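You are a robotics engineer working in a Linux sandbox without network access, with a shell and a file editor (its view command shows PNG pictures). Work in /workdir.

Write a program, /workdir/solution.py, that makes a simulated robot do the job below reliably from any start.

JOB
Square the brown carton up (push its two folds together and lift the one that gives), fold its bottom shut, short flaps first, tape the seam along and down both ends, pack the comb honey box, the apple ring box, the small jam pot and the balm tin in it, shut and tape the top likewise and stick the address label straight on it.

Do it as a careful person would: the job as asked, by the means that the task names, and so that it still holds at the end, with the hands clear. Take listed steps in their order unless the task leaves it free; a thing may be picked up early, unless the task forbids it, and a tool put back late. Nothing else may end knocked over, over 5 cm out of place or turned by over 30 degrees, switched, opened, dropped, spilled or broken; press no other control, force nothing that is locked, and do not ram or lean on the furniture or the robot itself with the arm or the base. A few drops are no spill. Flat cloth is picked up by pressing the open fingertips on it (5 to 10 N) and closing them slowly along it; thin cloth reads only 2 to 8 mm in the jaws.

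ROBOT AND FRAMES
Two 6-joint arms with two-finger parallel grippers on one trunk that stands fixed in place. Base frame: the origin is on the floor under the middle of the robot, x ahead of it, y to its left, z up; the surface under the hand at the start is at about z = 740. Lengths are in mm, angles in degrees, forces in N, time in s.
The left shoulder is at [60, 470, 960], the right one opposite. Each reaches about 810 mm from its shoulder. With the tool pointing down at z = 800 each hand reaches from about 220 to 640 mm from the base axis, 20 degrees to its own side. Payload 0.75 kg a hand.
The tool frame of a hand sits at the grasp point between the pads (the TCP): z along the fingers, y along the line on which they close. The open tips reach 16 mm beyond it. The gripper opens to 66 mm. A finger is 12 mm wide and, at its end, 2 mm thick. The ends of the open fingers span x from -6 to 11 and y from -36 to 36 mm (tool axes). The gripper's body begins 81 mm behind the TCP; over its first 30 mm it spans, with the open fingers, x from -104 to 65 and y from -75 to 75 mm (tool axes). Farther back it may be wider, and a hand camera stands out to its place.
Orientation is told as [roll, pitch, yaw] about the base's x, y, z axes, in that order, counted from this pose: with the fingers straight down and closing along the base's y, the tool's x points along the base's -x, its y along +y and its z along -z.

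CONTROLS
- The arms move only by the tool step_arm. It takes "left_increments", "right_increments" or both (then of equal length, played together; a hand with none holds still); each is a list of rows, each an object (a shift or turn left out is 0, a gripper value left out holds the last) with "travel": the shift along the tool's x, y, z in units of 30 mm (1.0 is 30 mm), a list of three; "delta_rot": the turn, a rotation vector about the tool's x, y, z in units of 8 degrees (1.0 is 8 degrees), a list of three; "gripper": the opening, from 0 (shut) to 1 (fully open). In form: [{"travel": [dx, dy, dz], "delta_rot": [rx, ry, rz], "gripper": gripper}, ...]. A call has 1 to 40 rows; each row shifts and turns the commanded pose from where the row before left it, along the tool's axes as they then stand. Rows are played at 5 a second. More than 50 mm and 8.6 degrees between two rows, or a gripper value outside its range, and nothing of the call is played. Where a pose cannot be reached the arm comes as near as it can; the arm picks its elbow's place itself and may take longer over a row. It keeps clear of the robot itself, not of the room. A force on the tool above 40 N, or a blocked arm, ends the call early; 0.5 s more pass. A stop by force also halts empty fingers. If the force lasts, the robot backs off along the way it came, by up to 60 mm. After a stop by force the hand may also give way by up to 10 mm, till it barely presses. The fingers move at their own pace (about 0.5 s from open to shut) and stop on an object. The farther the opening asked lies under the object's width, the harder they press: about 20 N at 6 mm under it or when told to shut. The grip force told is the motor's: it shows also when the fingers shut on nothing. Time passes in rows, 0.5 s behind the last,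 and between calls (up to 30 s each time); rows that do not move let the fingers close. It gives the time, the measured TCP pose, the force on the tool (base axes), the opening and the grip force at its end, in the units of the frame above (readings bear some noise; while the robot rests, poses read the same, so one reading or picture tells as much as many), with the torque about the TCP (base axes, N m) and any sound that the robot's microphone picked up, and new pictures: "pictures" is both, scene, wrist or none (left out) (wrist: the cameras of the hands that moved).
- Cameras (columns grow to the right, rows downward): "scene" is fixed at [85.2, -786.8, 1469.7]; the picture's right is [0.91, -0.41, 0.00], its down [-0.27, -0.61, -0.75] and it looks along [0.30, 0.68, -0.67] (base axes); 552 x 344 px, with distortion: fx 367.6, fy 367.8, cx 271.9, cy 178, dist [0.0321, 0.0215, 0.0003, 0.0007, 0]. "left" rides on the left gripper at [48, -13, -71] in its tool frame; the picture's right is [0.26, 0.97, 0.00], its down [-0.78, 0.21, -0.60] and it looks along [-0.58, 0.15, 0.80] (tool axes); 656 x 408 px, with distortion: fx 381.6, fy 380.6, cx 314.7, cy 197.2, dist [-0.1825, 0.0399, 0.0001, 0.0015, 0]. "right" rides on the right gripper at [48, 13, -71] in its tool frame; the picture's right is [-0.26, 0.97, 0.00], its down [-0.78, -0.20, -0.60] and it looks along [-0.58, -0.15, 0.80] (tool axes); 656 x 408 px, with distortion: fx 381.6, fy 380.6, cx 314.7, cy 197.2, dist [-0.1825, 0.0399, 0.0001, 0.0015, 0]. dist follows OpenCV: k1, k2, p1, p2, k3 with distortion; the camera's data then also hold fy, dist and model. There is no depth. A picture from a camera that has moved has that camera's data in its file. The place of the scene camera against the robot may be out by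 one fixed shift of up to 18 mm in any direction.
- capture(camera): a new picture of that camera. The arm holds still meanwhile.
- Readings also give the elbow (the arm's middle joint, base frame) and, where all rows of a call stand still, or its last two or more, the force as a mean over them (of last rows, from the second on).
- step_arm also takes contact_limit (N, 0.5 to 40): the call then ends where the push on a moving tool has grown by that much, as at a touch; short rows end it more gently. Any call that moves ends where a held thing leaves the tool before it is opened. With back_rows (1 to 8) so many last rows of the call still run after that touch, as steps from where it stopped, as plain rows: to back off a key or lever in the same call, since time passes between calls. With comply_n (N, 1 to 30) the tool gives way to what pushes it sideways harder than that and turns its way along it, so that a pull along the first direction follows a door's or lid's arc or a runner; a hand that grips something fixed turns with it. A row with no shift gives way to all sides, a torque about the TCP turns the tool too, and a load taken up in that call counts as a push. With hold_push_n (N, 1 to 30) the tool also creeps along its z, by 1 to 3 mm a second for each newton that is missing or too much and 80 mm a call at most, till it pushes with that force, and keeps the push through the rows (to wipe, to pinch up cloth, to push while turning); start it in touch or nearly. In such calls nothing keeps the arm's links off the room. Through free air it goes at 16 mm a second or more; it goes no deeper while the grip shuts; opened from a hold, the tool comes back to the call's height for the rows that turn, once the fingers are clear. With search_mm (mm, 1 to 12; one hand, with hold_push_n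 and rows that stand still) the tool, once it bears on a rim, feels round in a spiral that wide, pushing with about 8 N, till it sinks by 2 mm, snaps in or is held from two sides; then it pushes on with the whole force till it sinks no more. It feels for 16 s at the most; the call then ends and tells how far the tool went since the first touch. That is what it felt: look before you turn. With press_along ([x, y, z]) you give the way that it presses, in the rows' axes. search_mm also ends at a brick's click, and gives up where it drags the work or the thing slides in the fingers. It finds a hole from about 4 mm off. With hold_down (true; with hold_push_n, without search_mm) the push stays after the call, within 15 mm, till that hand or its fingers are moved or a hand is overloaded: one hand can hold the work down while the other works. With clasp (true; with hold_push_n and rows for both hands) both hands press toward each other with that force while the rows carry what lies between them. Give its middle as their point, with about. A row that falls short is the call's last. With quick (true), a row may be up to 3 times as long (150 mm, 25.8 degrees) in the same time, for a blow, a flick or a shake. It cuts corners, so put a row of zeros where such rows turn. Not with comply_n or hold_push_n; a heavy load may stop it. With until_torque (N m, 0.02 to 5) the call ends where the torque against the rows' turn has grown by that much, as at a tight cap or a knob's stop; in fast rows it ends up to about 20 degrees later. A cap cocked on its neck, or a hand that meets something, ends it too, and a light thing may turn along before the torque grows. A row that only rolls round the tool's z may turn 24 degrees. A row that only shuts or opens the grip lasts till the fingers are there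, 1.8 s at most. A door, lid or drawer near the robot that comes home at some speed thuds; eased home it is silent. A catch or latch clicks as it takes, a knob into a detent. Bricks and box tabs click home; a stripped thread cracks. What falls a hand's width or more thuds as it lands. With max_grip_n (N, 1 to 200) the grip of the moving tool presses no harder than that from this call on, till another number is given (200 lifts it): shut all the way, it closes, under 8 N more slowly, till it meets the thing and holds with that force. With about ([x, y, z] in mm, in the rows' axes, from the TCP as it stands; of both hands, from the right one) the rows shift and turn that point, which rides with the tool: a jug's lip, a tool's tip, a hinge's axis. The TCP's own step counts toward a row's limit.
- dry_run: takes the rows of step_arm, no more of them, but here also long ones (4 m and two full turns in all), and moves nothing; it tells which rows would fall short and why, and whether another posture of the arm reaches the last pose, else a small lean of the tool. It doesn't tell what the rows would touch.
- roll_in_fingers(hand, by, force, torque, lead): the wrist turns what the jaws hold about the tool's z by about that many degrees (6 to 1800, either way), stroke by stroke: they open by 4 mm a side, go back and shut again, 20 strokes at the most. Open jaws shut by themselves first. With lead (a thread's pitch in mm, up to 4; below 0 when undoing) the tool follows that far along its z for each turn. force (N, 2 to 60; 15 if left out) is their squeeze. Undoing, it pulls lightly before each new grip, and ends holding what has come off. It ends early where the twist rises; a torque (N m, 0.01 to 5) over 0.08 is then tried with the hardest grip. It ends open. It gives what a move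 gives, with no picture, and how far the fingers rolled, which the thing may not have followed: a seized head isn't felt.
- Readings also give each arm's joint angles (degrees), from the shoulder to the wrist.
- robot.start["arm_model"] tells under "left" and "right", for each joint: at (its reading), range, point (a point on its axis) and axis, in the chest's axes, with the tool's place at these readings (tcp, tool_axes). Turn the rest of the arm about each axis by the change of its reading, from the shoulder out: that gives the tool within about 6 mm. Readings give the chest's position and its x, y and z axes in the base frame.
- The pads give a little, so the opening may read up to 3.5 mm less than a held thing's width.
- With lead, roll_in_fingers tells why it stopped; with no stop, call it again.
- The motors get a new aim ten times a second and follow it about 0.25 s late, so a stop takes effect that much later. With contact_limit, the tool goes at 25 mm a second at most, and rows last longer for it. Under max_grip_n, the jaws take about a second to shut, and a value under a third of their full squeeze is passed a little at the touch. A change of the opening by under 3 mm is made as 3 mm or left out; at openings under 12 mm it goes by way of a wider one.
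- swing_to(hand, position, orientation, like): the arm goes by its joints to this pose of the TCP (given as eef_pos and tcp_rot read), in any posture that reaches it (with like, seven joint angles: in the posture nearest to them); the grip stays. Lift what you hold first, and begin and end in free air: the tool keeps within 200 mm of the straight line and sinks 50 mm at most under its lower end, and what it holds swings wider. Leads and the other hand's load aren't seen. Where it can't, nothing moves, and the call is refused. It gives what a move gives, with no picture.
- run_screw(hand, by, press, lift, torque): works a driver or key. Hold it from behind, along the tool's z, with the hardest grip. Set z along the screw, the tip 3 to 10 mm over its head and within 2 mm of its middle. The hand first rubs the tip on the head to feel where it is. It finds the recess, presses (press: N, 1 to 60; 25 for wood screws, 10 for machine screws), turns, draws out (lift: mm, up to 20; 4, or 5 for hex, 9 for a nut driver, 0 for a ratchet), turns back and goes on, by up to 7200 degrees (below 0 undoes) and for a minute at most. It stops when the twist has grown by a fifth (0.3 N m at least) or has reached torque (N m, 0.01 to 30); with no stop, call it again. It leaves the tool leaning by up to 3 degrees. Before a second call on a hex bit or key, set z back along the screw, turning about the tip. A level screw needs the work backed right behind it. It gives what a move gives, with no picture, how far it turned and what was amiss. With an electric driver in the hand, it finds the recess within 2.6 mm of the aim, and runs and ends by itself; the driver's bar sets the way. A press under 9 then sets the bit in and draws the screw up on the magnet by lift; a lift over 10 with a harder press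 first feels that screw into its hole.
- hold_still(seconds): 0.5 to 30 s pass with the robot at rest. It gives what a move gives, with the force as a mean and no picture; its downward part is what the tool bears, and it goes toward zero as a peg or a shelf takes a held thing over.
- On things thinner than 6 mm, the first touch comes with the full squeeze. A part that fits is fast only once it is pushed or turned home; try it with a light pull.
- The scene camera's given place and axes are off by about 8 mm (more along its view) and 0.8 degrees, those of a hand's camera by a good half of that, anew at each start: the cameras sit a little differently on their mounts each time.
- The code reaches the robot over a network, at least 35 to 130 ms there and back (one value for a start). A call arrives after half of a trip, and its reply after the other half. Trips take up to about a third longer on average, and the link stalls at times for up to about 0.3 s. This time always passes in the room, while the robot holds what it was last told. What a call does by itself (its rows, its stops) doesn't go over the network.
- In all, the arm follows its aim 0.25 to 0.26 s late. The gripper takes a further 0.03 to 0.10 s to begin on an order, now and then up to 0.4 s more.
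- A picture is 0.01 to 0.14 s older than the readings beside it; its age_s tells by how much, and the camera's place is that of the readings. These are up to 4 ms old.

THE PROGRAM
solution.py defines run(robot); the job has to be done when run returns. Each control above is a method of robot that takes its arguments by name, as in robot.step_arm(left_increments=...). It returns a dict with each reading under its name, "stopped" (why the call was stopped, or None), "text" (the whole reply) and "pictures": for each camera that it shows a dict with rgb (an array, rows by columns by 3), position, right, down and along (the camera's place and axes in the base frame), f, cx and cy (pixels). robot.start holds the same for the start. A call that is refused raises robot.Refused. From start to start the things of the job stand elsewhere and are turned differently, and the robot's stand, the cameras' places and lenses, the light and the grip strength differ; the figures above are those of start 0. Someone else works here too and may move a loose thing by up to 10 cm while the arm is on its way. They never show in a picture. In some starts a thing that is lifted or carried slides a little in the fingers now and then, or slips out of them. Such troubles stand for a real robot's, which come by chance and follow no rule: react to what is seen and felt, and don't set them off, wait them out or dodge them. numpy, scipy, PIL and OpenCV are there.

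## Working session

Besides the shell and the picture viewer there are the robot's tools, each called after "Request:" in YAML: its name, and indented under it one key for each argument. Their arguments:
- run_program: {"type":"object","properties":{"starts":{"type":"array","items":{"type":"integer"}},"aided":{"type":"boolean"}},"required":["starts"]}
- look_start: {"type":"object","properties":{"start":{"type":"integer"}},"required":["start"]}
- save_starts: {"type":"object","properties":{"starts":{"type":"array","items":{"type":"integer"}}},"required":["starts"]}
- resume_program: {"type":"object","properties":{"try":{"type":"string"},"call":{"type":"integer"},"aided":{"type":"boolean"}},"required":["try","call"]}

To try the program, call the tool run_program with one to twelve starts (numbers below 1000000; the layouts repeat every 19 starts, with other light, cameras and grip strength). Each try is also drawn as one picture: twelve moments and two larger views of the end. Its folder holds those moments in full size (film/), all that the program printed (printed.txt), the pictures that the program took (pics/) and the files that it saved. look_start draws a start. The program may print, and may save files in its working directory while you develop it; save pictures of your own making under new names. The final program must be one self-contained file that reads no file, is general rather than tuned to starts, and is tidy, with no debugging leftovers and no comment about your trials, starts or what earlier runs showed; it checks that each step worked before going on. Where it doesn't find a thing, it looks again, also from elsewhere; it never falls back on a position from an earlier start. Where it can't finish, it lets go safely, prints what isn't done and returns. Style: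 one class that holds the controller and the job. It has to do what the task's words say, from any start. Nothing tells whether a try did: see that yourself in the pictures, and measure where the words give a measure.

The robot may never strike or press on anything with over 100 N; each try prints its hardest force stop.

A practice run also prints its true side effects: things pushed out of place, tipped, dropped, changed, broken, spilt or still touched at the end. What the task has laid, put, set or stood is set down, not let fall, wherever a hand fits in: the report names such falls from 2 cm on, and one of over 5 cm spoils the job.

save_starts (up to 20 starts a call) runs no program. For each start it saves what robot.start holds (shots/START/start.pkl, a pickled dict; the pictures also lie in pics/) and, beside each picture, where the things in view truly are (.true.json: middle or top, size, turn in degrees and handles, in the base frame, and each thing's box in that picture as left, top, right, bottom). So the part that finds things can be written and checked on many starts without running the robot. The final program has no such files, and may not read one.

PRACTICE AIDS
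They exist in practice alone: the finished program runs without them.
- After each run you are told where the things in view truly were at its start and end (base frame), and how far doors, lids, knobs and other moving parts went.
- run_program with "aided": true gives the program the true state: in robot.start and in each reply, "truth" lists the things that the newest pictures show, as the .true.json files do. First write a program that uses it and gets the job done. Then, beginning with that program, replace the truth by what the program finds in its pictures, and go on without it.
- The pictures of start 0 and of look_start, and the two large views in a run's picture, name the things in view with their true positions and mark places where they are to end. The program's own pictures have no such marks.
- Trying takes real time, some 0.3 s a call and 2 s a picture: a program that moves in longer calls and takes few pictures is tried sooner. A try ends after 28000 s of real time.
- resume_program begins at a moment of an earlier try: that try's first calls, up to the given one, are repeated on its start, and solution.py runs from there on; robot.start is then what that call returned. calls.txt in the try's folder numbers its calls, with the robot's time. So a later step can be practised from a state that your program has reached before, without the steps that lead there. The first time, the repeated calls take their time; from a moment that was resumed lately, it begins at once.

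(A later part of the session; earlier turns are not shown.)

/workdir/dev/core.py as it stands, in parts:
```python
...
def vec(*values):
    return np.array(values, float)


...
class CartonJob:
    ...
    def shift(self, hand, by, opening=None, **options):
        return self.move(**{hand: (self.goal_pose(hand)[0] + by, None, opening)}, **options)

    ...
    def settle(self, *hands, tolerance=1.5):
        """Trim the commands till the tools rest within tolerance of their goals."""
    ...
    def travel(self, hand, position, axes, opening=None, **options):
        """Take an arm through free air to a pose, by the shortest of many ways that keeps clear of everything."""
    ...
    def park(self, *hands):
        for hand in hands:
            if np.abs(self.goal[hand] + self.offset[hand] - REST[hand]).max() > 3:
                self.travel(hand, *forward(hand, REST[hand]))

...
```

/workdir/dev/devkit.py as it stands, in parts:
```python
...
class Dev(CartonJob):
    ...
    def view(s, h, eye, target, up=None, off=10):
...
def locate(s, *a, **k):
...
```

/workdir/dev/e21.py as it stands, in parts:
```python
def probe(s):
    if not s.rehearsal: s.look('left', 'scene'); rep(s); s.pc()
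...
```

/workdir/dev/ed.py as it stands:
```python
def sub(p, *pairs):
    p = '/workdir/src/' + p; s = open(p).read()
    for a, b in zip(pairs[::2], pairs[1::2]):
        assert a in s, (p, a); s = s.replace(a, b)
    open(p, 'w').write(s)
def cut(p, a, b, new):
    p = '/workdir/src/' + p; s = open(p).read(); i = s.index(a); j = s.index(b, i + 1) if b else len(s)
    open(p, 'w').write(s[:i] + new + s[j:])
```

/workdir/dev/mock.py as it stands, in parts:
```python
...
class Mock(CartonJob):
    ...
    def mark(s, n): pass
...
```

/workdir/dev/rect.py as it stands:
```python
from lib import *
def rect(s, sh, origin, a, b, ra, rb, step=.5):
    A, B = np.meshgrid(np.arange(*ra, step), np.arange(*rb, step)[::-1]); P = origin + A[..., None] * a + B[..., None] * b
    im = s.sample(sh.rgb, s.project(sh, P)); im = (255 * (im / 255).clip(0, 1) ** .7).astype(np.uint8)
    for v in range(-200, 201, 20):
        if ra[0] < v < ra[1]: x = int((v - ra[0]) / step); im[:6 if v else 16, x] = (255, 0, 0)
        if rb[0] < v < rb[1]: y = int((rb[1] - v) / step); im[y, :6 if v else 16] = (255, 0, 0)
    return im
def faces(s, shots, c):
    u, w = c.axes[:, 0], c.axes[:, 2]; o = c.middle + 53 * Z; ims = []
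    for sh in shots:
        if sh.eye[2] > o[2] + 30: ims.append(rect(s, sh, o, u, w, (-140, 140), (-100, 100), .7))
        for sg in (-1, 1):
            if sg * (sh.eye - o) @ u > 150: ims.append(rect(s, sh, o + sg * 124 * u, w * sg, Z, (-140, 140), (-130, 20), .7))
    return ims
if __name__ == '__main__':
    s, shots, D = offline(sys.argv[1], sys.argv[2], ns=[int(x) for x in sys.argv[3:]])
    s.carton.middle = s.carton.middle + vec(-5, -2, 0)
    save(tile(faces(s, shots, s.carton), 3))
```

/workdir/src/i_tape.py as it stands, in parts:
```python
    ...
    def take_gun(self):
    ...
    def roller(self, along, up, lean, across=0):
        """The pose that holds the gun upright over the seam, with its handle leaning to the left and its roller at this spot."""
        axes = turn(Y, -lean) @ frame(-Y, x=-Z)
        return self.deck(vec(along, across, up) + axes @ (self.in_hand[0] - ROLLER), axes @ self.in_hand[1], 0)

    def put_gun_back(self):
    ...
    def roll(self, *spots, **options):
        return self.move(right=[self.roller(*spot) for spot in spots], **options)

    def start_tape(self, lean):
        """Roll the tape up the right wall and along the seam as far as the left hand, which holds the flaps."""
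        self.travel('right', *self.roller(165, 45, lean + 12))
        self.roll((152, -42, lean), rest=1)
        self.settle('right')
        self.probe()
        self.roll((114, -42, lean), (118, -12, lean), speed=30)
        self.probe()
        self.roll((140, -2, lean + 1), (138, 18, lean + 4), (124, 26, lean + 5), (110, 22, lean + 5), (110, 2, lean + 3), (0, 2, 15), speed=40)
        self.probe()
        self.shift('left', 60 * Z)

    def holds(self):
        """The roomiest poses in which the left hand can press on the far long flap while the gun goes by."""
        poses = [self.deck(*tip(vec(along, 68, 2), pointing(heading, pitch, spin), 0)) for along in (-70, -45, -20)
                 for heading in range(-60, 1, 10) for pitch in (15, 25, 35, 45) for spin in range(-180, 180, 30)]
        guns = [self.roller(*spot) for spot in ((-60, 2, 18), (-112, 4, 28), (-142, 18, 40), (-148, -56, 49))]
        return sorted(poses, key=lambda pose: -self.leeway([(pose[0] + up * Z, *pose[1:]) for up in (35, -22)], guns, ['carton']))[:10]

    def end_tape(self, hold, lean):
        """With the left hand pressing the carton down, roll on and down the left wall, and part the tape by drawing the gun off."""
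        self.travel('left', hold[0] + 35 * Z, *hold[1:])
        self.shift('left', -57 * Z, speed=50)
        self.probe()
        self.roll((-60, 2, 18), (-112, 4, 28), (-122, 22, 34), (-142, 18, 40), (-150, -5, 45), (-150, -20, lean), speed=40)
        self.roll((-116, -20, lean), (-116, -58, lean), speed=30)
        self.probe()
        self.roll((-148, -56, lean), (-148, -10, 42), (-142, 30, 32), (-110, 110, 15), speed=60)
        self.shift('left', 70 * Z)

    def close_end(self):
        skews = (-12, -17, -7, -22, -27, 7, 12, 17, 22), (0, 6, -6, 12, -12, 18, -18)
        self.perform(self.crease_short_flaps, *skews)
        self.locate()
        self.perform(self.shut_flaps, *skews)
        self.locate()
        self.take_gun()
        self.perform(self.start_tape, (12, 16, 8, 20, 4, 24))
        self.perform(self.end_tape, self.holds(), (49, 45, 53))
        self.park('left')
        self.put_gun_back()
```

```bash
cd /workdir/dev; ls; cat devkit.py; cat try.sh mk.py; for f in e19.py e21.py e24.py e26.py; do echo "--- $f"; cat $f; done
```

```text
ba.pkl
base.py
cam.py
core.py
devkit.py
e1.py
e10.py
e11.py
e12.py
e13.py
e14.py
e15.py
e16.py
e17.py
e18.py
e19.py
e2.py
e20.py
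e21.py
e22.py
e23.py
e24.py
e25.py
e26.py
e27.py
e3.py
e4.py
e5.py
e6.py
e7.py
e8.py
e9.py
ed.py
edge.py
fake.py
fingers.pkl
fit1.py
lay.py
lib.py
lv.py
mk.py
mock.py
mont.py
o.sh
pnp.pkl
probe1.py
rect.py
t1.py
t10.py
t11.py
t12.py
t13.py
t14.py
t15.py
t16.py
t17.py
t18.py
t19.py
t2.py
t20.py
t21.py
t22.py
t23.py
t24.py
t25.py
t26.py
t27.py
t28.py
t29.py
t3.py
t30.py
t31.py
t32.py
t33.py
t34.py
t35.py
t36.py
t37.py
t38.py
t4.py
t5.py
t6.py
t7.py
t8.py
t9.py
tl.py
top.py
try.sh
views.py
x.py
z.py

import pickle, base64, os, time, traceback
np.set_printoptions(precision=1, suppress=True, linewidth=220)
def print(*a):
    with open('out.txt', 'a') as f: f.write(' '.join(str(x) for x in a) + '\n')
def startno(): return int(os.getcwd().split('start')[-1].split('_')[0].split('/')[0])
def cs(a): return np.cos(np.radians(a))
def sn(a): return np.sin(np.radians(a))
def RPY(*a): return Rotation.from_euler('xyz', a, degrees=True).as_matrix() @ TOOL_DOWN
class Proxy:
    def __init__(s, robot): s.r = robot; s.start = robot.start; s.Refused = robot.Refused; s.n = 0; s.log = []; s.T = {}; s.note(robot.start, 'start', {}, 0); s.job = None
    def note(s, rep, name, kw, inc=1):
        s.n += inc
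        for t in rep.get('truth') or []: s.T[t['name'].replace('brown carton ', '')] = {**t, '_n': s.n}
        s.log.append(dict(n=s.n, call=name, kw={k: (len(v) if k.endswith('ments') else v) for k, v in kw.items()}, rep={k: v for k, v in rep.items() if k not in ('pictures', 'truth', 'arm_model')}, T=dict(s.T)))
        for c, p in (rep.get('pictures') or {}).items(): cv2.imwrite(f'c{s.n:03d}_{c}.jpg', p['rgb'][..., ::-1], [1, 95])
        return rep
    def __getattr__(s, name): return lambda **kw: s.note(getattr(s.r, name)(**kw), name, kw)
class Dev(CartonJob):
    show = ''; gyaw = 0; gauge = np.zeros(3)
    def __init__(s, robot):
        s.shots = []; s.marks = {}
        if not STATE: super().__init__(Proxy(robot))
        else:
            s.robot = Proxy(robot)
            st = pickle.loads(base64.b64decode(STATE)); s.robot.n = st.pop('_n'); s.robot.T = {**{k: {**t, '_n': -1} for k, t in st.pop('_T').items()}, **s.robot.T}; s.__dict__.update(st)
            s.reading.update(robot.start); s.__dict__.setdefault('load', {h: [] for h in HANDS}); s.__dict__.setdefault('in_hand', None); s.rehearsal = None
            s.stand = s.boxes([block((-300, 150), (-620, 620), (700, 805)), block((-160, -40), (-60, 60), (800, 1800))]); s.tthings()
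    @property
    def T(s): return s.robot.T
    def mark(s, name):
        st = {k: v for k, v in s.__dict__.items() if k not in ('robot', 'shots', 'marks', 'reading', 'tc')}
        st['reading'] = {k: v for k, v in s.reading.items() if k not in ('pictures', 'truth', 'arm_model', 'text')}
        s.marks[name] = pickle.dumps({**st, '_n': s.robot.n, '_T': s.T}); print(f'== mark {name} at call {s.robot.n}')
    def develop(s, *a):
        s.shots.append(dict(args=a, n=s.robot.n, T=dict(s.T))); return super().develop(*a)
    def W(s):
        c = [(T['_n'], 180 - T['now'] if k == 'back wall' else T['now']) for k, T in s.T.items() if k.endswith(' wall')]
        return 65.4 if fake() and max(c)[1] > 132 else round(max(c)[1], 1)
    def status(s):
        T = s.T; o = ''
        if 'C' in s.show and 'brown carton' in T: t = T['brown carton']; m, R = s.tc()[:2]; o += f"C{m.round().astype(int)} y{np.degrees(np.arctan2(R[1, 0], R[0, 0])):.0f} t{np.degrees(np.arccos(np.abs(R[2]).max())):.0f} W{s.W():.0f} "
        if 'G' in s.show and 'red tape gun' in T: t = T['red tape gun']; o += f"G{t['centre']} y{t['yaw']} t{t['tilt']} h{t['handles'][0]} "
        for e in ('bottom', 'top'):
            if e[0] in s.show: o += e[0] + '[' + ' '.join(f"{w[0]}{T[f'{w} {e} flap']['now']:.0f}" for w in ('left', 'right', 'front', 'back') if f'{w} {e} flap' in T) + '] '
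        return o
    def anchor(s, h):
        s.why = s.reading.get('stopped') or ' '.join(l[30:] for l in s.reading['text'].split('\n') if 'out of reach' in l) or getattr(s, 'why', None); super().anchor(h)
    def play(s, tracks, **kw):
        if s.rehearsal: return s.rehearse_rows(tracks)
        s.why = None; n0 = len(s.robot.log); ok = super().play(tracks, **kw); s.why = s.why or next((x["rep"]["stopped"][8:60] for x in s.robot.log[n0:] if x["rep"].get("stopped")), None); L = s.reading; o = f"#{s.robot.n} {L['clock']:.0f}s "
        s.robot.log[-1].update(aim=dict(s.aim), goal=dict(s.goal), drift=dict(s.drift), trim=dict(s.trim), offset=dict(s.offset), tracks={h: np.array([t[0] for t in tr]) for h, tr in tracks.items()})
        for h in tracks:
            p = s.pose(h)[0]; o += f"{h[0].upper()}{p.round().astype(int)} e{(p - s.goal_pose(h)[0]).round().astype(int)} F{s.force(h).round().astype(int)} g{s.opening(h):.0f} "
        o = ' '.join((o + (s.status() if kw.get('pictures') else '')).replace('.0,', ',').replace('.0]', ']').replace('.0 ', ' ').split()).replace('[ ', '[')
        extra = [l for l in L['text'].split('\n') if any(w in l for w in ('short', 'sound', 'clear of', 'slid', 'left the'))]
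        if ok and getattr(s, 'quiet', 0) and not kw.get("pictures") and not extra and not s.why: return ok
        print(o + (f" STOP {s.why[:110]}" if s.why else '') + (' ' + ' '.join(extra)[:160] if extra else '')); return ok
    def begin(s):
        for h in HANDS: s.anchor(h)
        c = s.flat = s.calibrate(s.survey()); t = s.T['brown carton']; s.gyaw = c[2] - t['yaw']
        s.gauge = vec(*c[:2], 0) - turn(Z, s.gyaw) @ vec(*t['centre'][:2], 0); print('flat', c, s.quality); s.mark('seen')
    def true(s, p): return turn(Z, s.gyaw) @ vec(*p) + s.gauge
    def tpose(s, name): t = s.T[name]; return s.true(t['centre']), turn(Z, t['yaw'] + s.gyaw)
    def tc(s):
        """true carton: middle, axes, square, flaps"""
        T = s.T; sides = ('front', 'right', 'back', 'left'); sq = s.W()
        fl = np.array([[T.get(f'{w} {e} flap', {}).get('now', 0) for w in sides] for e in ('bottom', 'top')])
        so = s.carton_solids(vec(0, 0, 0), np.eye(3), sq, fl); names = [n for w in sides for n in ('brown carton' if w == 'front' else w + ' wall', w + ' bottom flap', w + ' top flap')]
        for back in (0, 1, 2, 3, 5, 99):
            top = max(T[n]['_n'] for n in names if n in T); use = [(x.mean(0), s.true(T[n]['centre'])) for n, x in zip(names, so) if n in T and T[n]['_n'] >= top - back]
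            if len(use) > 3: break
        a, b = map(np.array, zip(*use)); R = Rotation.align_vectors(b - b.mean(0), a - a.mean(0))[0].as_matrix()
        return b.mean(0) - R @ a.mean(0), R, sq, fl
    def pc(s):
        m, R, sq, fl = s.tc(); s.things['carton'] = s.carton_solids(m, R, sq, fl); print(f'   carton {m.round()} yaw {np.degrees(np.arctan2(R[1, 0], R[0, 0])):.1f} v {R[:, 1].round(2).tolist()} sq {sq} flaps(f r b l) {fl.round().astype(int).tolist()}'); return m, R, sq, fl
    def tthings(s):
        s.things = {}
        for n, t in s.T.items():
            if n in ('comb honey box', 'apple ring box', 'small jam pot', 'balm tin', 'label feeder', 'red tape gun', 'address label', 'leaflet') and 'size' in t:
                h = vec(*t['size']) / 2 + .5; s.things[n] = [s.true(t['centre']) + block(*[(-a, a) for a in h]) @ turn(Z, t['yaw'] + s.gyaw).T]
                if n == 'leaflet': s.things[n] = [s.true(t['centre']) + block((-210, 210), (-20, 0), (-160, 165)) @ (turn(Z, t['yaw'] + s.gyaw) @ turn(X, -33)).T]
        s.things['carton'] = s.carton_solids(*s.tc())
        if s.things.pop('red tape gun', None) and not s.in_hand: t = s.T['red tape gun']; s.note_gun((*s.true(t['centre'])[:2], t['yaw'] + s.gyaw))
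        for n in GOODS:
            if n in s.things and s.T[n]['foot_top_z'][0] > 744: del s.things[n]
    def best_style(s, action, *c, **k):
        t = time.process_time(); r = super().best_style(action, *c, **k); print(f'  {action.__name__} room {r[0]:.0f} {[x for x in r[1] if np.isscalar(x)]} {time.process_time() - t:.1f}s'); return r
    def go(s, left=None, right=None, **kw):
        s.move_joints(*[None if t is None else [inverse(h, *w[:2]) for w in (t if isinstance(t, list) else [t])] for h, t in zip(HANDS, (left, right))], **kw)
    def view(s, h, eye, target, up=None, off=10):
        best = None; d = unit(vec(*target) - eye)
        for a in range(0, 360, 10):
            R = frame(d, y=vec(.01, .02, 1)) @ turn(Z, a) @ turn(X, -off) @ s.mount[h][1].T; q = inverse(h, eye - R @ s.mount[h][0], R)
            if joint_margin(q) > 6:
                c = np.abs(q - s.goal[h])[3:].sum() + 4 * max(0, 900 - min(x[:, 2].min() for x in s.hand_solids(h, q, 66)))
                if best is None or c < best[0]: best = c, q
        if best is None: return print('no view')
        s.move_joints(**{h: best[1]}, opening=OPEN); return s.look(h)[0]
    def dump(s):
        pickle.dump(dict(log=s.robot.log, marks=s.marks, shots=s.shots, mount=s.mount, balance=s.balance, offset=s.offset, mount_error=s.mount_error), open('log.pkl', 'wb'))
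STATE = None
def run(robot):
    s = Dev(robot)
    try: exp(s)
    except Exception: print(traceback.format_exc()[-1200:])
    finally: s.dump()

def fake(): return 'fake' in os.getcwd()
def why(s, **poses):
    o = {}; B = []
    for h, p in poses.items():
        q = inverse(h, *p[:2])
        if q is None: o[h] = None; continue
        b = s.arm_balls(h, q, (p[2] if len(p) > 2 and p[2] is not None else s.opening(h))); B.append(b)
        o[h] = dict(q=q.round().astype(int).tolist(), stand=round(s.gap(b, s.stand) - 38), **{k: (round(s.gap(b[:8], s.boxes(v))), round(s.gap(b[8:], s.boxes(v)))) for k, v in s.things.items() if s.gap(b, s.boxes(v)) < 30})
    if len(B) == 2: d = np.linalg.norm(B[0][:, None, :3] - B[1][None, :, :3], axis=2) - B[0][:, 3:] - B[1][:, 3]; o['apart'] = round(d.min()), tuple(int(x) for x in np.unravel_index(d.argmin(), d.shape))
    print(o)
def locate(s, *a, **k):
    s.look('left', 'right', 'scene')
    if fake() and hasattr(s, 'carton'): return
    m, R, sq, fl = s.tc()
    if abs(R[2, 1]) > .8:
        u = R[:, 0] * (1 if R[1, 0] < 0 else -1); order = [0, 1, 2, 3]
        if R[1, 0] > 0: fl = fl[:, [2, 3, 0, 1]]
        if R[2, 1] > 0: fl = fl[::-1][:, [2, 1, 0, 3]]; sq = 180 - sq
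        u = unit(u * (1, 1, 0)); R = np.column_stack([u, -Z, np.cross(Z, u)])
    s.note_carton(m, R, sq, fl); print(f'   carton {m.round()} yaw {np.degrees(np.arctan2(R[1, 0], R[0, 0])):.1f} sq {sq} flaps(f r b l) {fl.round().astype(int).tolist()}')
Dev.locate = locate
def trace(s):
    """carton pose after each move"""
    base = CartonJob.move
    def move(s, *a, **k):
        if s.rehearsal: return base(s, *a, **k)
        q = s.quiet; r = base(s, *a, **k); s.look('scene'); m, R, sq, fl = s.tc(); u = R[:, 0] * -np.sign(R[1, 0]); line = next(f.lineno for f in traceback.extract_stack()[::-1] if f.name not in ('move', 'move_both', 'shift', 'roll', '<lambda>'))
        print(f' @{line} #{s.robot.n}', m.round().astype(int), f'{np.degrees(np.arctan2(u[1], u[0])):.1f} sq{sq:.0f}', fl[int(R[2, 1] > 0)].round().astype(int), 'F', s.force('left').round().astype(int), s.force('right').round().astype(int)); return r
    Dev.move = move
Dev.trace = trace
#!/bin/bash
# try.sh eN.py run mark [-v]: build from a mark and dry-run offline
cd /workdir/dev; o=$(python3 mk.py $1 "$2" $3) || exit; echo $o; python3 fake.py "$2" ${o##* } $4 | grep -v '^== mark\|^   carton\|^$'
import sys, pickle, base64, glob
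core = ''.join(open(f).read() for f in sorted(glob.glob('/workdir/src/*.py')))
open('/workdir/dev/core.py', 'w').write(core)
if len(sys.argv) == 1: sys.exit()
if sys.argv[1] == 'final':
    open('/workdir/solution.py', 'w').write(core); sys.exit()
src = core + open('/workdir/dev/devkit.py').read() + '\n' + ''.join(open(f).read() for f in sys.argv[1].split(','))
states = {}
for r, name in zip(sys.argv[2::2], sys.argv[3::2]):
    d = sorted(glob.glob(f'/workdir/runs/{r}'))[0]; m = pickle.load(open(d + '/log.pkl', 'rb'))['marks'][name]
    print(d, 'call', pickle.loads(m)['_n']); states[int(d.split('start')[-1].split('_')[0])] = base64.b64encode(m).decode()
if states: src += '\nSTATE = %r.get(startno())\n' % states
compile(src, 's', 'exec')
open('/workdir/solution.py', 'w').write(src)
--- e19.py
def gunpose(s):
    p, G = s.tpose('red tape gun'); s.gun = vec(*p[:2], np.degrees(np.arctan2(G[1, 0], G[0, 0])))
def deckof(s):
    m, R = s.tc()[:2]; u = R[:, 0] * -np.sign(R[1, 0]); return m + 51 * Z, np.column_stack([u, np.cross(Z, u), Z])
def truegun(s):
    t = s.T['red tape gun']; c = s.true(t['centre']); h = s.true(t['handles'][0]); yaw = t['yaw'] + s.gyaw; tp, tR = s.pose('right')
    from scipy.optimize import least_squares
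    G0 = tR @ s.in_hand[1].T
    def f(r):
        G = turn(r, 1) @ G0
        return np.r_[c + G @ vec(-94, -17, 0) - h, 1.5 * (np.degrees(np.arccos(np.clip(G[2, 2], -1, 1))) - t['tilt']), .3 * (G[:, 1] - tR[:, 1]) * 57]
    G = turn(least_squares(f, np.zeros(3)).x, 1) @ G0
    return c, G
def rep(s, tag=''):
    known = ('wall', 'flap', 'box', 'pot', 'tin', 'feeder', 'leaflet', 'carton', 'inside')
    new = {k: {a: b for a, b in t.items() if a not in ('name', 'box', '_n', 'foot_top_z')} for k, t in s.T.items() if not any(k.endswith(x) for x in known) and k not in ('red tape gun', 'address label') and t['_n'] >= s.robot.n - 1}
    tp, tR = s.pose('right'); c, G = truegun(s); o, D = deckof(s)
    print('  ', tag, 'roller', (D.T @ (c + G @ ROLLER - o)).round(), 'tcp in gun', (G.T @ (tp - c)).round(), 'turn', turn_vector(G.T @ tR @ GUN_GRIP[1].T).round(), 'F', s.force('right').round(), 'M', s.reading['right_moment'], 'e', (tp - s.goal_pose('right')[0]).round(), 'n', s.robot.n, new or '')
def step(s, *a, **k):
    s.move(right=[s.roller(*x) for x in a], **{'speed': 40, **k}); s.look('left', 'scene'); rep(s, a[-1])

def regrip(s):
    c, G = truegun(s); tp, tR = s.pose('right'); s.in_hand = G.T @ (tp - c), G.T @ tR
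--- e21.py
def probe(s):
    if not s.rehearsal: s.look('left', 'scene'); rep(s); s.pc()
Dev.probe = probe
def exp(s):
    s.show = ''; s.quiet = True; gunpose(s)
    s.take_gun(); s.mark('gun'); s.tape_seam(); s.look('left', 'scene'); s.mark('taped'); s.park('left'); s.put_gun_back(); s.look('left', 'right', 'scene'); print(s.gun, s.tpose('red tape gun')[0]); s.mark('back')
--- e24.py
def tgoods(s, names=GOODS):
    s.__dict__.setdefault('goods', {})
    for n in names: p, R = s.tpose(n); s.note_good(n, (*p[:2], np.degrees(np.arctan2(R[1, 0], R[0, 0]))))
def pick(s, hand, name, style):
    s.travel(hand, *s.good_grasp(name, s.goods[name], style, 80)); s.look(hand, 'scene'); old = s.goods[name].copy()
    if not fake():
        tgoods(s, [name]); s.goods[name][2] = old[2] + wrap(s.goods[name][2] - old[2], 180) * (GOODS[name][0] > 60); print('  moved', name, s.goods[name] - old, style)
    CartonJob.pick(s, hand, name, style); s.look(hand); print('  held', s.opening(hand), s.reading[hand + '_grasp_force'], (s.tpose(name)[0] - s.pose(hand)[0]) @ s.pose(hand)[1], s.T[name]['tilt'])
def stow(s, name, *a):
    CartonJob.stow(s, name, *a); s.locate(); D = s.deck(vec(0, 0, 0), np.eye(3)); print('  in', [(n[-8:], ((s.tpose(n)[0] - D[0]) @ D[1]).round(), s.T[n]['tilt']) for n in list(GOODS)[:list(GOODS).index(name) + 1]])
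Dev.pick = pick; Dev.stow = stow
def exp(s):
    s.show = ''; s.quiet = True; s.carton.flaps[1] = 90
    s.stand_up(vec(385, -205)); s.grip('right', 40); s.shift('right', 80 * Z); s.park('right'); s.locate(); s.mark('over'); tgoods(s); t = time.process_time()
    s.pack(); print(time.process_time() - t); s.park('right'); s.locate(); s.mark('packed')
--- e26.py
def exp(s):
    s.show = ''; s.quiet = True; s.locate(); c = s.perform
    def perform(a, *k): c(a, *k); s.mark(a.__name__)
    Dev.perform = lambda s, a, *k: perform(a, *k)
    s.perform(s.shut_flaps, (-12, -17, -7, -22, -27), (0, 6, -6)); s.locate(); assert fake() or s.carton.flaps[0].min() > 80; s.take_gun(); s.perform(s.start_tape, (12, 16, 8, 20, 4, 24)); s.perform(s.end_tape, s.holds(), (49, 45, 53)); s.park('left'); s.put_gun_back()
    s.park('right'); s.locate(); s.mark('closed')
    s.view('right', vec(480, -480, 930), vec(427, -321, 790)); s.view('left', vec(300, 80, 960), vec(343, -88, 790)); s.mark('end')
```

View /workdir/start0/pics/000_scene.png

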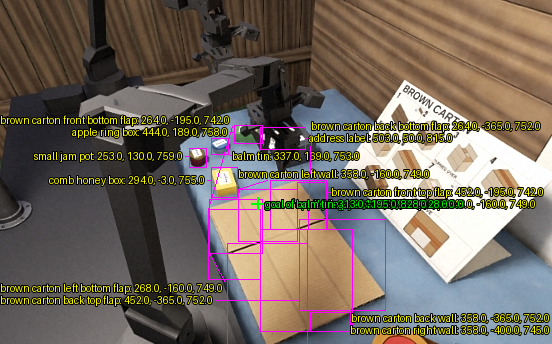

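```bash
cd /workdir; ls runs/048_start18 | head -80; cat dev/o.sh; dev/o.sh 048; cat dev/t37.py dev/mont.py dev/ed.py dev/fake.py
```

```text
c276_left.jpg
c276_right.jpg
c276_scene.jpg
c298_left.jpg
c298_right.jpg
c298_scene.jpg
c309_left.jpg
c309_scene.jpg
c311_left.jpg
c311_scene.jpg
c313_left.jpg
c313_scene.jpg
c317_left.jpg
c317_scene.jpg
c321_left.jpg
c321_scene.jpg
c335_left.jpg
c335_right.jpg
c335_scene.jpg
c337_right.jpg
c339_left.jpg
calls.txt
film
film.png
log.pkl
out.txt
pics
printed.txt
solution.py
#!/bin/bash
# print out.txt of the newest run(s)
n=$(ls /workdir/runs | tail -1 | cut -c1-3); for d in /workdir/runs/${1:-$n}_*; do echo "-- $d"; cut -c1-${W:-200} $d/out.txt; done
-- /workdir/runs/048_start18
#276 684s L[359 -168 974] e[3 0 -2] F[0 -2 -5] g40 R[408 -255 973] e[0 -3 -3] F[0 1 -6] g40
   carton [ 385. -209.  793.] yaw -69.6 sq 89.1 flaps(f r b l) [[1, 49, 0, 45], [90, 90, 90, 90]]
  shut_flaps room 2 [-22, 0] 0.4s
#285 700s R[327 -292 855] e[-1 -1 4] F[-13 -8 11] g12 STOP in row 7 (right hand): the held thing left the tool;
== mark shut_flaps at call 297
#298 732s L[362 -132 858] e[5 -9 30] F[-3 4 14] g28 R[419 -277 942] e[1 -1 1] F[10 1 -5] g0
   carton [ 376. -202.  792.] yaw -68.3 sq 89.0 flaps(f r b l) [[90, 90, 90, 90], [90, 90, 90, 90]]
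  start_tape room 13 [20] 0.1s
#309 757s L[363 -133 859] e[5 -9 30] F[-1 1 13] g28
    roller [156.   2. -43.] tcp in gun [-53. -18.  -8.] turn [ 0. -1. -1.] F [ 6.  6. -4.] M [0.08, 0.01, -0.25] e [ 1. -0. -1.] n 309 
   carton [ 376. -202.  792.] yaw -68.3 v [-0.0, 0.0, 1.0] sq 91.0 flaps(f r b l) [[90, 90, 90, 90], [90, 90, 90, 90]]
#311 762s L[363 -133 859] e[5 -9 30] F[0 1 14] g28
    roller [137.   1. -10.] tcp in gun [-53. -18.  -8.] turn [-1. -1. -2.] F [  2.  -2. -10.] M [-0.19, -0.1, 0.23] e [ 2. -5.  0.] n 311 
   carton [ 376. -202.  792.] yaw -68.3 v [-0.0, 0.0, 1.0] sq 91.0 flaps(f r b l) [[90, 90, 90, 90], [90, 90, 90, 90]]
#313 769s L[363 -133 859] e[5 -9 30] F[-1 1 14] g28
    roller [ 8. -0. 13.] tcp in gun [-52. -19.  -8.] turn [-0.  2. -1.] F [-2. -6.  1.] M [-0.11, -0.22, 0.28] e [ 3.  0. 11.] n 313 
   carton [ 376. -203.  792.] yaw -68.4 v [-0.0, 0.0, 1.0] sq 91.0 flaps(f r b l) [[90, 90, 90, 90], [90, 90, 90, 90]]
== mark start_tape at call 314
  end_tape room 6 [49] 0.3s
#317 778s L[421 -103 857] e[4 -4 23] F[0 4 16] g0
    roller [ 7. -0. 13.] tcp in gun [-52. -19.  -8.] turn [-0.  1. -1.] F [ 1. -4.  2.] M [-0.02, -0.17, 0.22] e [ 2.  1. 11.] n 317 
   carton [ 376. -203.  792.] yaw -68.4 v [-0.0, 0.0, 1.0] sq 91.0 flaps(f r b l) [[90, 90, 90, 90], [90, 90, 90, 90]]
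#321 792s L[422 -103 856] e[4 -4 22] F[-2 4 15] g0
    roller [-136.   -8.  -70.] tcp in gun [-53. -19.  -9.] turn [0. 1. 4.] F [-2.  4.  0.] M [0.69, 0.29, -0.32] e [-4.  5.  0.] n 321 
   carton [ 376. -203.  792.] yaw -68.3 v [0.0, -0.0, 1.0] sq 91.0 flaps(f r b l) [[90, 90, 90, 90], [90, 90, 90, 90]]
== mark end_tape at call 323
#326 802s L[408 -79 871] e[0 -1 2] F[-5 5 0] g0 STOP stopped in row 3 (left hand): the force on the tool passed its limit at 40 N (the readings are from after the 
#335 825s L[408 -79 873] e[1 -1 4] F[-1 1 0] g0 R[382 -354 1126] e[-1 -1 1] F[1 0 -4] g50
   carton [ 366. -172.  792.] yaw -62.9 sq 89.0 flaps(f r b l) [[90, 90, 90, 90], [90, 90, 90, 90]]
== mark closed at call 335
#337 830s R[461 -409 885] e[1 1 0] F[2 1 3] g66
#339 833s L[318 13 909] e[-2 0 0] F[5 -9 -2] g66
== mark end at call 339
from rect import *
import os
def truec(sh,D):
    from types import SimpleNamespace
    import runpy
    ns={}; exec(open('core.py').read()+open('devkit.py').read(),ns); d=ns['Dev'].__new__(ns['Dev']); d.robot=SimpleNamespace(T=sh.T); st=pickle.loads(list(D['marks'].values())[-1]); d.gyaw,d.gauge=st['gyaw'],st['gauge']
    m,R,sq,fl=d.tc(); u=R[:,0]*-np.sign(R[1,0]); return SimpleNamespace(middle=m,axes=np.column_stack([u,-Z,np.cross(Z,u)]))
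if __name__=='__main__':
    ims=[]
    for a in sys.argv[1:]:
        r,ns=a.split(':'); s,shots,D=offline(r+'_start*',ns=eval('['+ns+']'))
        for sh in shots:
            if sh.name!='scene' or len(shots)==1: ims+=[i for i in faces(s,[sh],truec(sh,D)) if i.shape[0]<250 or 'T' in os.environ]
    save(tile(ims,3))
import sys
from PIL import Image, ImageDraw
def mont(files, out, cols=3, scale=1.0):
    ims=[Image.open(f).convert('RGB') for f in files]
    W=int(max(i.size[0] for i in ims)*scale); H=int(max(i.size[1] for i in ims)*scale)
    o=Image.new('RGB',(W*cols,H*((len(ims)+cols-1)//cols)))
    for j,(im,f) in enumerate(zip(ims,files)):
        im=im.resize((int(im.size[0]*scale),int(im.size[1]*scale)),Image.LANCZOS)
        ImageDraw.Draw(im).text((3,3),f.split('/')[-1],fill=(255,255,0))
        o.paste(im,((j%cols)*W,(j//cols)*H))
    o.save(out)
if __name__=='__main__':
    mont(sys.argv[4:], sys.argv[1], int(sys.argv[2]), float(sys.argv[3]))
def sub(p, *pairs):
    p = '/workdir/src/' + p; s = open(p).read()
    for a, b in zip(pairs[::2], pairs[1::2]):
        assert a in s, (p, a); s = s.replace(a, b)
    open(p, 'w').write(s)
def cut(p, a, b, new):
    p = '/workdir/src/' + p; s = open(p).read(); i = s.index(a); j = s.index(b, i + 1) if b else len(s)
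    open(p, 'w').write(s[:i] + new + s[j:])
"""kinematic dry run of solution.py: python3 fake.py runglob call"""
import sys, os, pickle, glob, numpy as np, cv2, runpy, shutil
from core import *
d = sorted(glob.glob('/workdir/runs/' + sys.argv[1]))[0]; D = pickle.load(open(d + '/log.pkl', 'rb')); L = [l for l in D['log'] if l['n'] == int(sys.argv[2])][0]
k = d.split('start')[-1]; w = f'/tmp/fake_start{k}'; shutil.rmtree(w, ignore_errors=True); os.makedirs(w); os.chdir(w)
pics = {x['args'][0]: x['args'][1] for x in pickle.load(open('/workdir/runs/011_start24/log.pkl', 'rb'))['shots']}
for x in D['shots']:
    if x['n'] <= L['n'] or x['args'][0] not in pics: pics[x['args'][0]] = x['args'][1]
class Robot:
    class Refused(Exception): pass
    def __init__(s):
        s.r = dict(L['rep']); s.r['pictures'] = pics; s.r['text'] = ''; s.r['stopped'] = None; s.start = dict(s.r)
        s.P = {h: (vec(*s.r[h + '_eef_pos']), Rotation.from_euler('xyz', s.r[h + '_tcp_rot'], degrees=True).as_matrix() @ TOOL_DOWN) for h in HANDS}
        if 'aim' in L: s.P = dict(L['aim'])
    def out(s):
        for h in HANDS:
            q = inverse(h, *s.P[h], vec(*s.r[h + '_joint angles'])[[0, 1, 3, 4, 5, 6]]); q = q - CartonJob.lead(SimpleNamespace(in_hand=None), h, q, 0); p, R = forward(h, q)
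            s.r[h + '_eef_pos'] = p.tolist(); s.r[h + '_tcp_rot'] = Rotation.from_matrix(R @ TOOL_DOWN).as_euler('xyz', degrees=True).tolist(); s.r[h + '_joint angles'] = list(np.insert(q, 2, 0))
        return dict(s.r)
    def step_arm(s, **kw):
        for h in HANDS:
            for row in kw.get(h + '_increments', []):
                p, R = s.P[h]; s.P[h] = p + R @ vec(*row['travel']) * 30, R @ turn(vec(*row.get('delta_rot', (0, 0, 0))), 8)
                if 'gripper' in row: s.r[h + '_grip_width'] = row['gripper'] * 66
        s.r['clock'] += .5 + .2 * max(len(kw.get(h + '_increments', [])) for h in HANDS); return s.out()
    def swing_to(s, hand, position, orientation, like=None):
        s.P[hand] = vec(*position), Rotation.from_euler('xyz', orientation, degrees=True).as_matrix() @ TOOL_DOWN; return s.out()
    def __getattr__(s, n): return lambda **kw: s.out()
runpy.run_path('/workdir/solution.py')['run'](Robot())
print(''.join(l[:200] for l in open('out.txt') if not l.startswith('#') or '-v' in sys.argv))
```

```bash
cd /workdir/dev; cat > x.py <<'EOF'
from ed import *
cut('i_tape.py', '    def start_tape', '    def holds', '''    def start_tape(self, lean):
        """Roll the tape up the right wall and along the seam as far as the left hand, which holds the flaps."""
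        self.travel('right', *self.roller(165, 45, lean + 12))
        self.roll((152, -31, lean), rest=1)
        self.settle('right')
        self.probe()
        self.roll((110, -31, lean), (112, -6, lean), (110, -33, lean), speed=30)
        self.probe()
        self.roll((113, -6, lean), speed=30)
        self.probe()
        self.roll((140, -2, lean + 1), (138, 18, lean + 4), (124, 26, lean + 5), (110, 22, lean + 5), (110, 2, lean + 3), (0, 2, 15), speed=40)
        self.probe()
        self.shift('left', 60 * Z)

''')
cut('i_tape.py', "        self.roll((-60, 2, 18), (-112", '    def close_end', '''        self.roll((-60, 2, 18), (-112, 4, 28), (-122, 22, 34), (-142, 18, 40), (-150, -6, lean), speed=40)
        self.roll((-110, -6, lean), speed=30)
        self.probe()
        self.roll((-110, -30, lean), speed=30)
        self.probe()
        self.roll((-110, -2, lean), (-110, -30, lean), speed=30)
        self.probe()
        self.roll((-148, -28, lean), (-148, -5, 42), (-142, 30, 32), (-110, 110, 15), speed=60)
        self.roll((80, 130, 15))
        self.shift('left', 70 * Z)

''')
sub('i_tape.py', '(-148, -56, 49))', '(-148, -34, 47))', '(12, 16, 8, 20, 4, 24)', '(12, 16, 8, 4)', '(49, 45, 53)', '(47, 44, 50)')
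EOF
python3 x.py; cat > e28.py <<'EOF'
def exp(s):
    s.show = ''; s.quiet = True; s.locate(); c = s.perform
    def perform(a, *k): c(a, *k); s.mark(a.__name__)
    Dev.perform = lambda s, a, *k: perform(a, *k)
    s.take_gun(); s.perform(s.start_tape, (12, 16, 8, 4)); s.perform(s.end_tape, s.holds(), (47, 44, 50)); s.park('left'); s.put_gun_back()
    s.park('right'); s.locate(); s.mark('closed')
    s.view('right', vec(480, -480, 930), vec(427, -321, 790)); s.view('left', vec(300, 80, 960), vec(343, -88, 790)); s.mark('end')
EOF
./try.sh e19.py,e21.py,e28.py 048_start18 shut_flaps | grep -v roller
```

```text
/workdir/runs/048_start18 call 297
  start_tape room 7 [16] 0.1s
  end_tape room 4 [44] 0.6s
```

Request:
resume_program:
  try: "048_start18"
  call: 297
  aided: true

```text
start 18: the program ran to its end; ended at 852 s after 49 calls; force stops 1, the hardest at 40 N; side effects: none; picture: runs/049_start18/film.png
truly, at the start (base frame, mm): brown carton middle [358.0, -195.0, 742.0], turned -90.0 degrees; comb honey box middle [299.0, 5.0, 755.0], turned -4.0 degrees; brown carton inside top [313.0, -195.0, 828.0], turned -90.0 degrees; apple ring box middle [407.0, 37.0, 758.0], turned -71.0 degrees; small jam pot middle [415.0, 214.0, 759.0], turned 76.0 degrees; balm tin middle [308.0, 152.0, 753.0], turned 162.0 degrees; address label middle [503.0, 50.0, 815.0], turned -90.0 degrees; label feeder middle [529.0, 50.0, 777.0], turned -90.0 degrees; brown carton left wall middle [358.0, -160.0, 749.0], turned to 2.0 degrees (shut 90.0, open 0.0); brown carton back wall middle [358.0, -365.0, 752.0], turned to 178.0 degrees (shut 90.0, open 0.0); brown carton left bottom flap middle [268.0, -160.0, 749.0], turned to 0.0 degrees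 (shut 90.0, open 0.0); brown carton front bottom flap middle [264.0, -195.0, 742.0], turned to 0.0 degrees (shut 90.0, open 0.0); brown carton back bottom flap middle [264.0, -365.0, 752.0], turned to 0.0 degrees (shut 90.0, open 0.0); brown carton left top flap middle [448.0, -160.0, 749.0], turned to 0.0 degrees (shut 90.0, open 0.0); brown carton front top flap middle [452.0, -195.0, 742.0], turned to 0.0 degrees (shut 90.0, open 0.0); brown carton back top flap middle [452.0, -365.0, 752.0], turned to 0.0 degrees (shut 90.0, open 0.0)
truly, at the end (base frame, mm): brown carton middle [462.0, -146.0, 792.0], turned -65.0 degrees; address label middle [503.0, 50.0, 815.0], turned -90.0 degrees; brown carton left wall middle [331.0, -71.0, 792.0], turned to 91.0 degrees (shut 90.0, open 0.0); brown carton left top flap middle [349.0, -110.0, 839.0], turned to 89.9 degrees (shut 90.0, open 0.0); brown carton right wall middle [434.0, -292.0, 792.0], turned to 91.0 degrees (shut 90.0, open 0.0); brown carton right top flap middle [417.0, -252.0, 839.0], turned to 89.9 degrees (shut 90.0, open 0.0); brown carton right bottom flap middle [417.0, -252.0, 745.0], turned to 89.7 degrees (shut 90.0, open 0.0); brown carton front top flap middle [423.0, -164.0, 843.0], turned to 90.2 degrees (shut 90.0, open 0.0); brown carton back top flap middle [343.0, -198.0, 843.0], turned to 90.2 degrees (shut 90.0, open 0.0); label feeder middle [529.0, 50.0, 777.0], turned -90.0 degrees; red tape gun middle [406.0, -635.0, 769.0], turned 8.0 degrees; brown carton back wall middle [303.0, -216.0, 792.0], turned to 89.0 degrees (shut 90.0, open 0.0); leaflet middle [737.0, -300.0, 873.0], turned -90.0 degrees
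truly, parts that move: brown carton left wall turns from 90 (shut) to 0 (open) degrees: 2 at the start, 2 to 91 on the way, 91 at the end; brown carton back wall turns from 90 (shut) to 0 (open) degrees: 178 at the start, 89 to 178 on the way, 89 at the end; brown carton left bottom flap turns from 90 (shut) to 0 (open) degrees: 0 at the start, 0 to 0 on the way, 0 at the end; brown carton front bottom flap turns from 90 (shut) to 0 (open) degrees: 0 at the start, 0 to 0 on the way, 0 at the end; brown carton back bottom flap turns from 90 (shut) to 0 (open) degrees: 0 at the start, 0 to 0 on the way, 0 at the end; brown carton left top flap turns from 90 (shut) to 0 (open) degrees: 0 at the start, 0 to 98.8 on the way, 89.9 at the end; brown carton front top flap turns from 90 (shut) to 0 (open) degrees: 0 at the start, 0 to 90.3 on the way, 90.2 at the end; brown carton back top flap turns from 90 (shut) to 0 (open) degrees: 0 at the start, 0 to 90.3 on the way, 90.2 at the end
```

```bash
cd /workdir/dev; ./o.sh; ls ../runs/049_start18/*.jpg | xargs -n1 basename | tr '\n' ' '
```

```text
-- /workdir/runs/049_start18
#298 732s L[362 -132 858] e[5 -9 30] F[-3 4 13] g28 R[419 -277 942] e[1 -1 1] F[10 0 -5] g0
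   carton [ 376. -202.  792.] yaw -68.3 sq 89.0 flaps(f r b l) [[90, 90, 90, 90], [90, 90, 90, 90]]
  start_tape room 7 [16] 0.1s
#310 758s L[363 -133 859] e[5 -9 30] F[-1 0 15] g28
    roller [152.   1. -32.] tcp in gun [-52. -19.  -7.] turn [-1. -1.  0.] F [ 1. -1. -2.] M [0.3, -0.03, 0.26] e [ 0. -1. -1.] n 310 
   carton [ 376. -202.  792.] yaw -68.3 v [-0.0, 0.0, 1.0] sq 91.0 flaps(f r b l) [[90, 90, 90, 90], [90, 90, 90, 90]]
#312 763s L[363 -133 859] e[5 -9 30] F[0 2 14] g28
    roller [136.   6. -28.] tcp in gun [-53. -19.  -7.] turn [-2. -1. -2.] F [ 2. -4.  2.] M [-0.77, -0.27, -0.36] e [ 5. -7.  3.] n 312 
   carton [ 376. -202.  792.] yaw -68.3 v [0.0, -0.0, 1.0] sq 91.0 flaps(f r b l) [[90, 90, 90, 90], [90, 90, 90, 90]]
#314 766s L[363 -133 859] e[5 -9 30] F[0 -1 14] g28
    roller [137.   8.  -6.] tcp in gun [-54. -19.  -7.] turn [-2. -3. -3.] F [  3.  -3. -11.] M [-0.37, -0.19, 0.13] e [ 3. -6. -1.] n 314 
   carton [ 376. -202.  792.] yaw -68.3 v [0.0, -0.0, 1.0] sq 91.0 flaps(f r b l) [[90, 90, 90, 90], [90, 90, 90, 90]]
#316 773s L[363 -133 859] e[5 -9 30] F[-1 0 15] g28
    roller [ 9.  7. 14.] tcp in gun [-52. -18.  -8.] turn [-0. -0. -1.] F [-1. -8.  0.] M [-0.12, -0.07, 0.33] e [ 3.  0. 12.] n 316 
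   carton [ 376. -203.  792.] yaw -68.4 v [-0.0, 0.0, 1.0] sq 91.0 flaps(f r b l) [[90, 90, 90, 90], [90, 90, 90, 90]]
== mark start_tape at call 317
  end_tape room 4 [47] 0.3s
#320 787s L[418 -101 853] e[2 -4 21] F[-5 9 16] g0
    roller [ 4.  4. 14.] tcp in gun [-52. -18.  -8.] turn [ 1.  0. -1.] F [-0. -3.  2.] M [-0.04, -0.07, 0.15] e [ 3.  2. 12.] n 320 
   carton [ 376. -203.  792.] yaw -68.4 v [-0.0, 0.0, 1.0] sq 91.0 flaps(f r b l) [[90, 90, 90, 90], [90, 90, 90, 90]]
#323 798s L[418 -102 853] e[3 -5 22] F[-8 10 15] g0
    roller [-136.   -6.  -20.] tcp in gun [-54. -18.  -9.] turn [-1.  1.  5.] F [-1. 18. -4.] M [0.73, 0.37, -0.22] e [-5.  4.  1.] n 323 
   carton [ 377. -204.  792.] yaw -68.4 v [-0.0, 0.0, 1.0] sq 91.0 flaps(f r b l) [[90, 90, 90, 90], [90, 90, 90, 90]]
#325 801s L[418 -102 854] e[3 -5 22] F[-6 8 15] g0
    roller [-135.   -6.  -29.] tcp in gun [-54. -18.  -9.] turn [-1.  3.  5.] F [-3.  9.  9.] M [0.23, 0.46, -0.21] e [-4.  6. 15.] n 325 
   carton [ 377. -204.  792.] yaw -68.4 v [-0.0, 0.0, 1.0] sq 91.0 flaps(f r b l) [[90, 90, 90, 90], [90, 90, 90, 90]]
#327 805s L[418 -102 853] e[3 -5 21] F[-5 6 13] g0
    roller [-136.   -9.  -28.] tcp in gun [-52. -18.  -8.] turn [-1.  4.  5.] F [-3.  6.  8.] M [0.14, 0.34, -0.3] e [-3.  6. 14.] n 327 
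   carton [ 377. -204.  792.] yaw -68.4 v [-0.0, -0.0, 1.0] sq 91.0 flaps(f r b l) [[90, 90, 90, 90], [90, 90, 90, 90]]
== mark end_tape at call 330
#333 817s L[408 -84 864] e[1 -1 2] F[-1 0 -1] g0 STOP stopped in row 3 (left hand): the force on the tool passed its limit at 40 N (the readings are from after the 
#342 840s L[408 -84 865] e[1 -1 3] F[0 0 0] g0 R[382 -354 1125] e[0 -1 0] F[0 0 -6] g50
   carton [ 377. -184.  792.] yaw -64.8 sq 89.0 flaps(f r b l) [[90, 90, 90, 90], [90, 90, 90, 90]]
== mark closed at call 342
#344 844s R[461 -410 884] e[2 0 -1] F[0 0 4] g66
#346 852s L[319 13 908] e[-1 0 -1] F[6 -10 0] g66
== mark end at call 346
c298_left.jpg c298_right.jpg c298_scene.jpg c310_left.jpg c310_scene.jpg c312_left.jpg c312_scene.jpg c314_left.jpg c314_scene.jpg c316_left.jpg c316_scene.jpg c320_left.jpg c320_scene.jpg c323_left.jpg c323_scene.jpg c325_left.jpg c325_scene.jpg c327_left.jpg c327_scene.jpg c342_left.jpg c342_right.jpg c342_scene.jpg c344_right.jpg c346_left.jpg 
```

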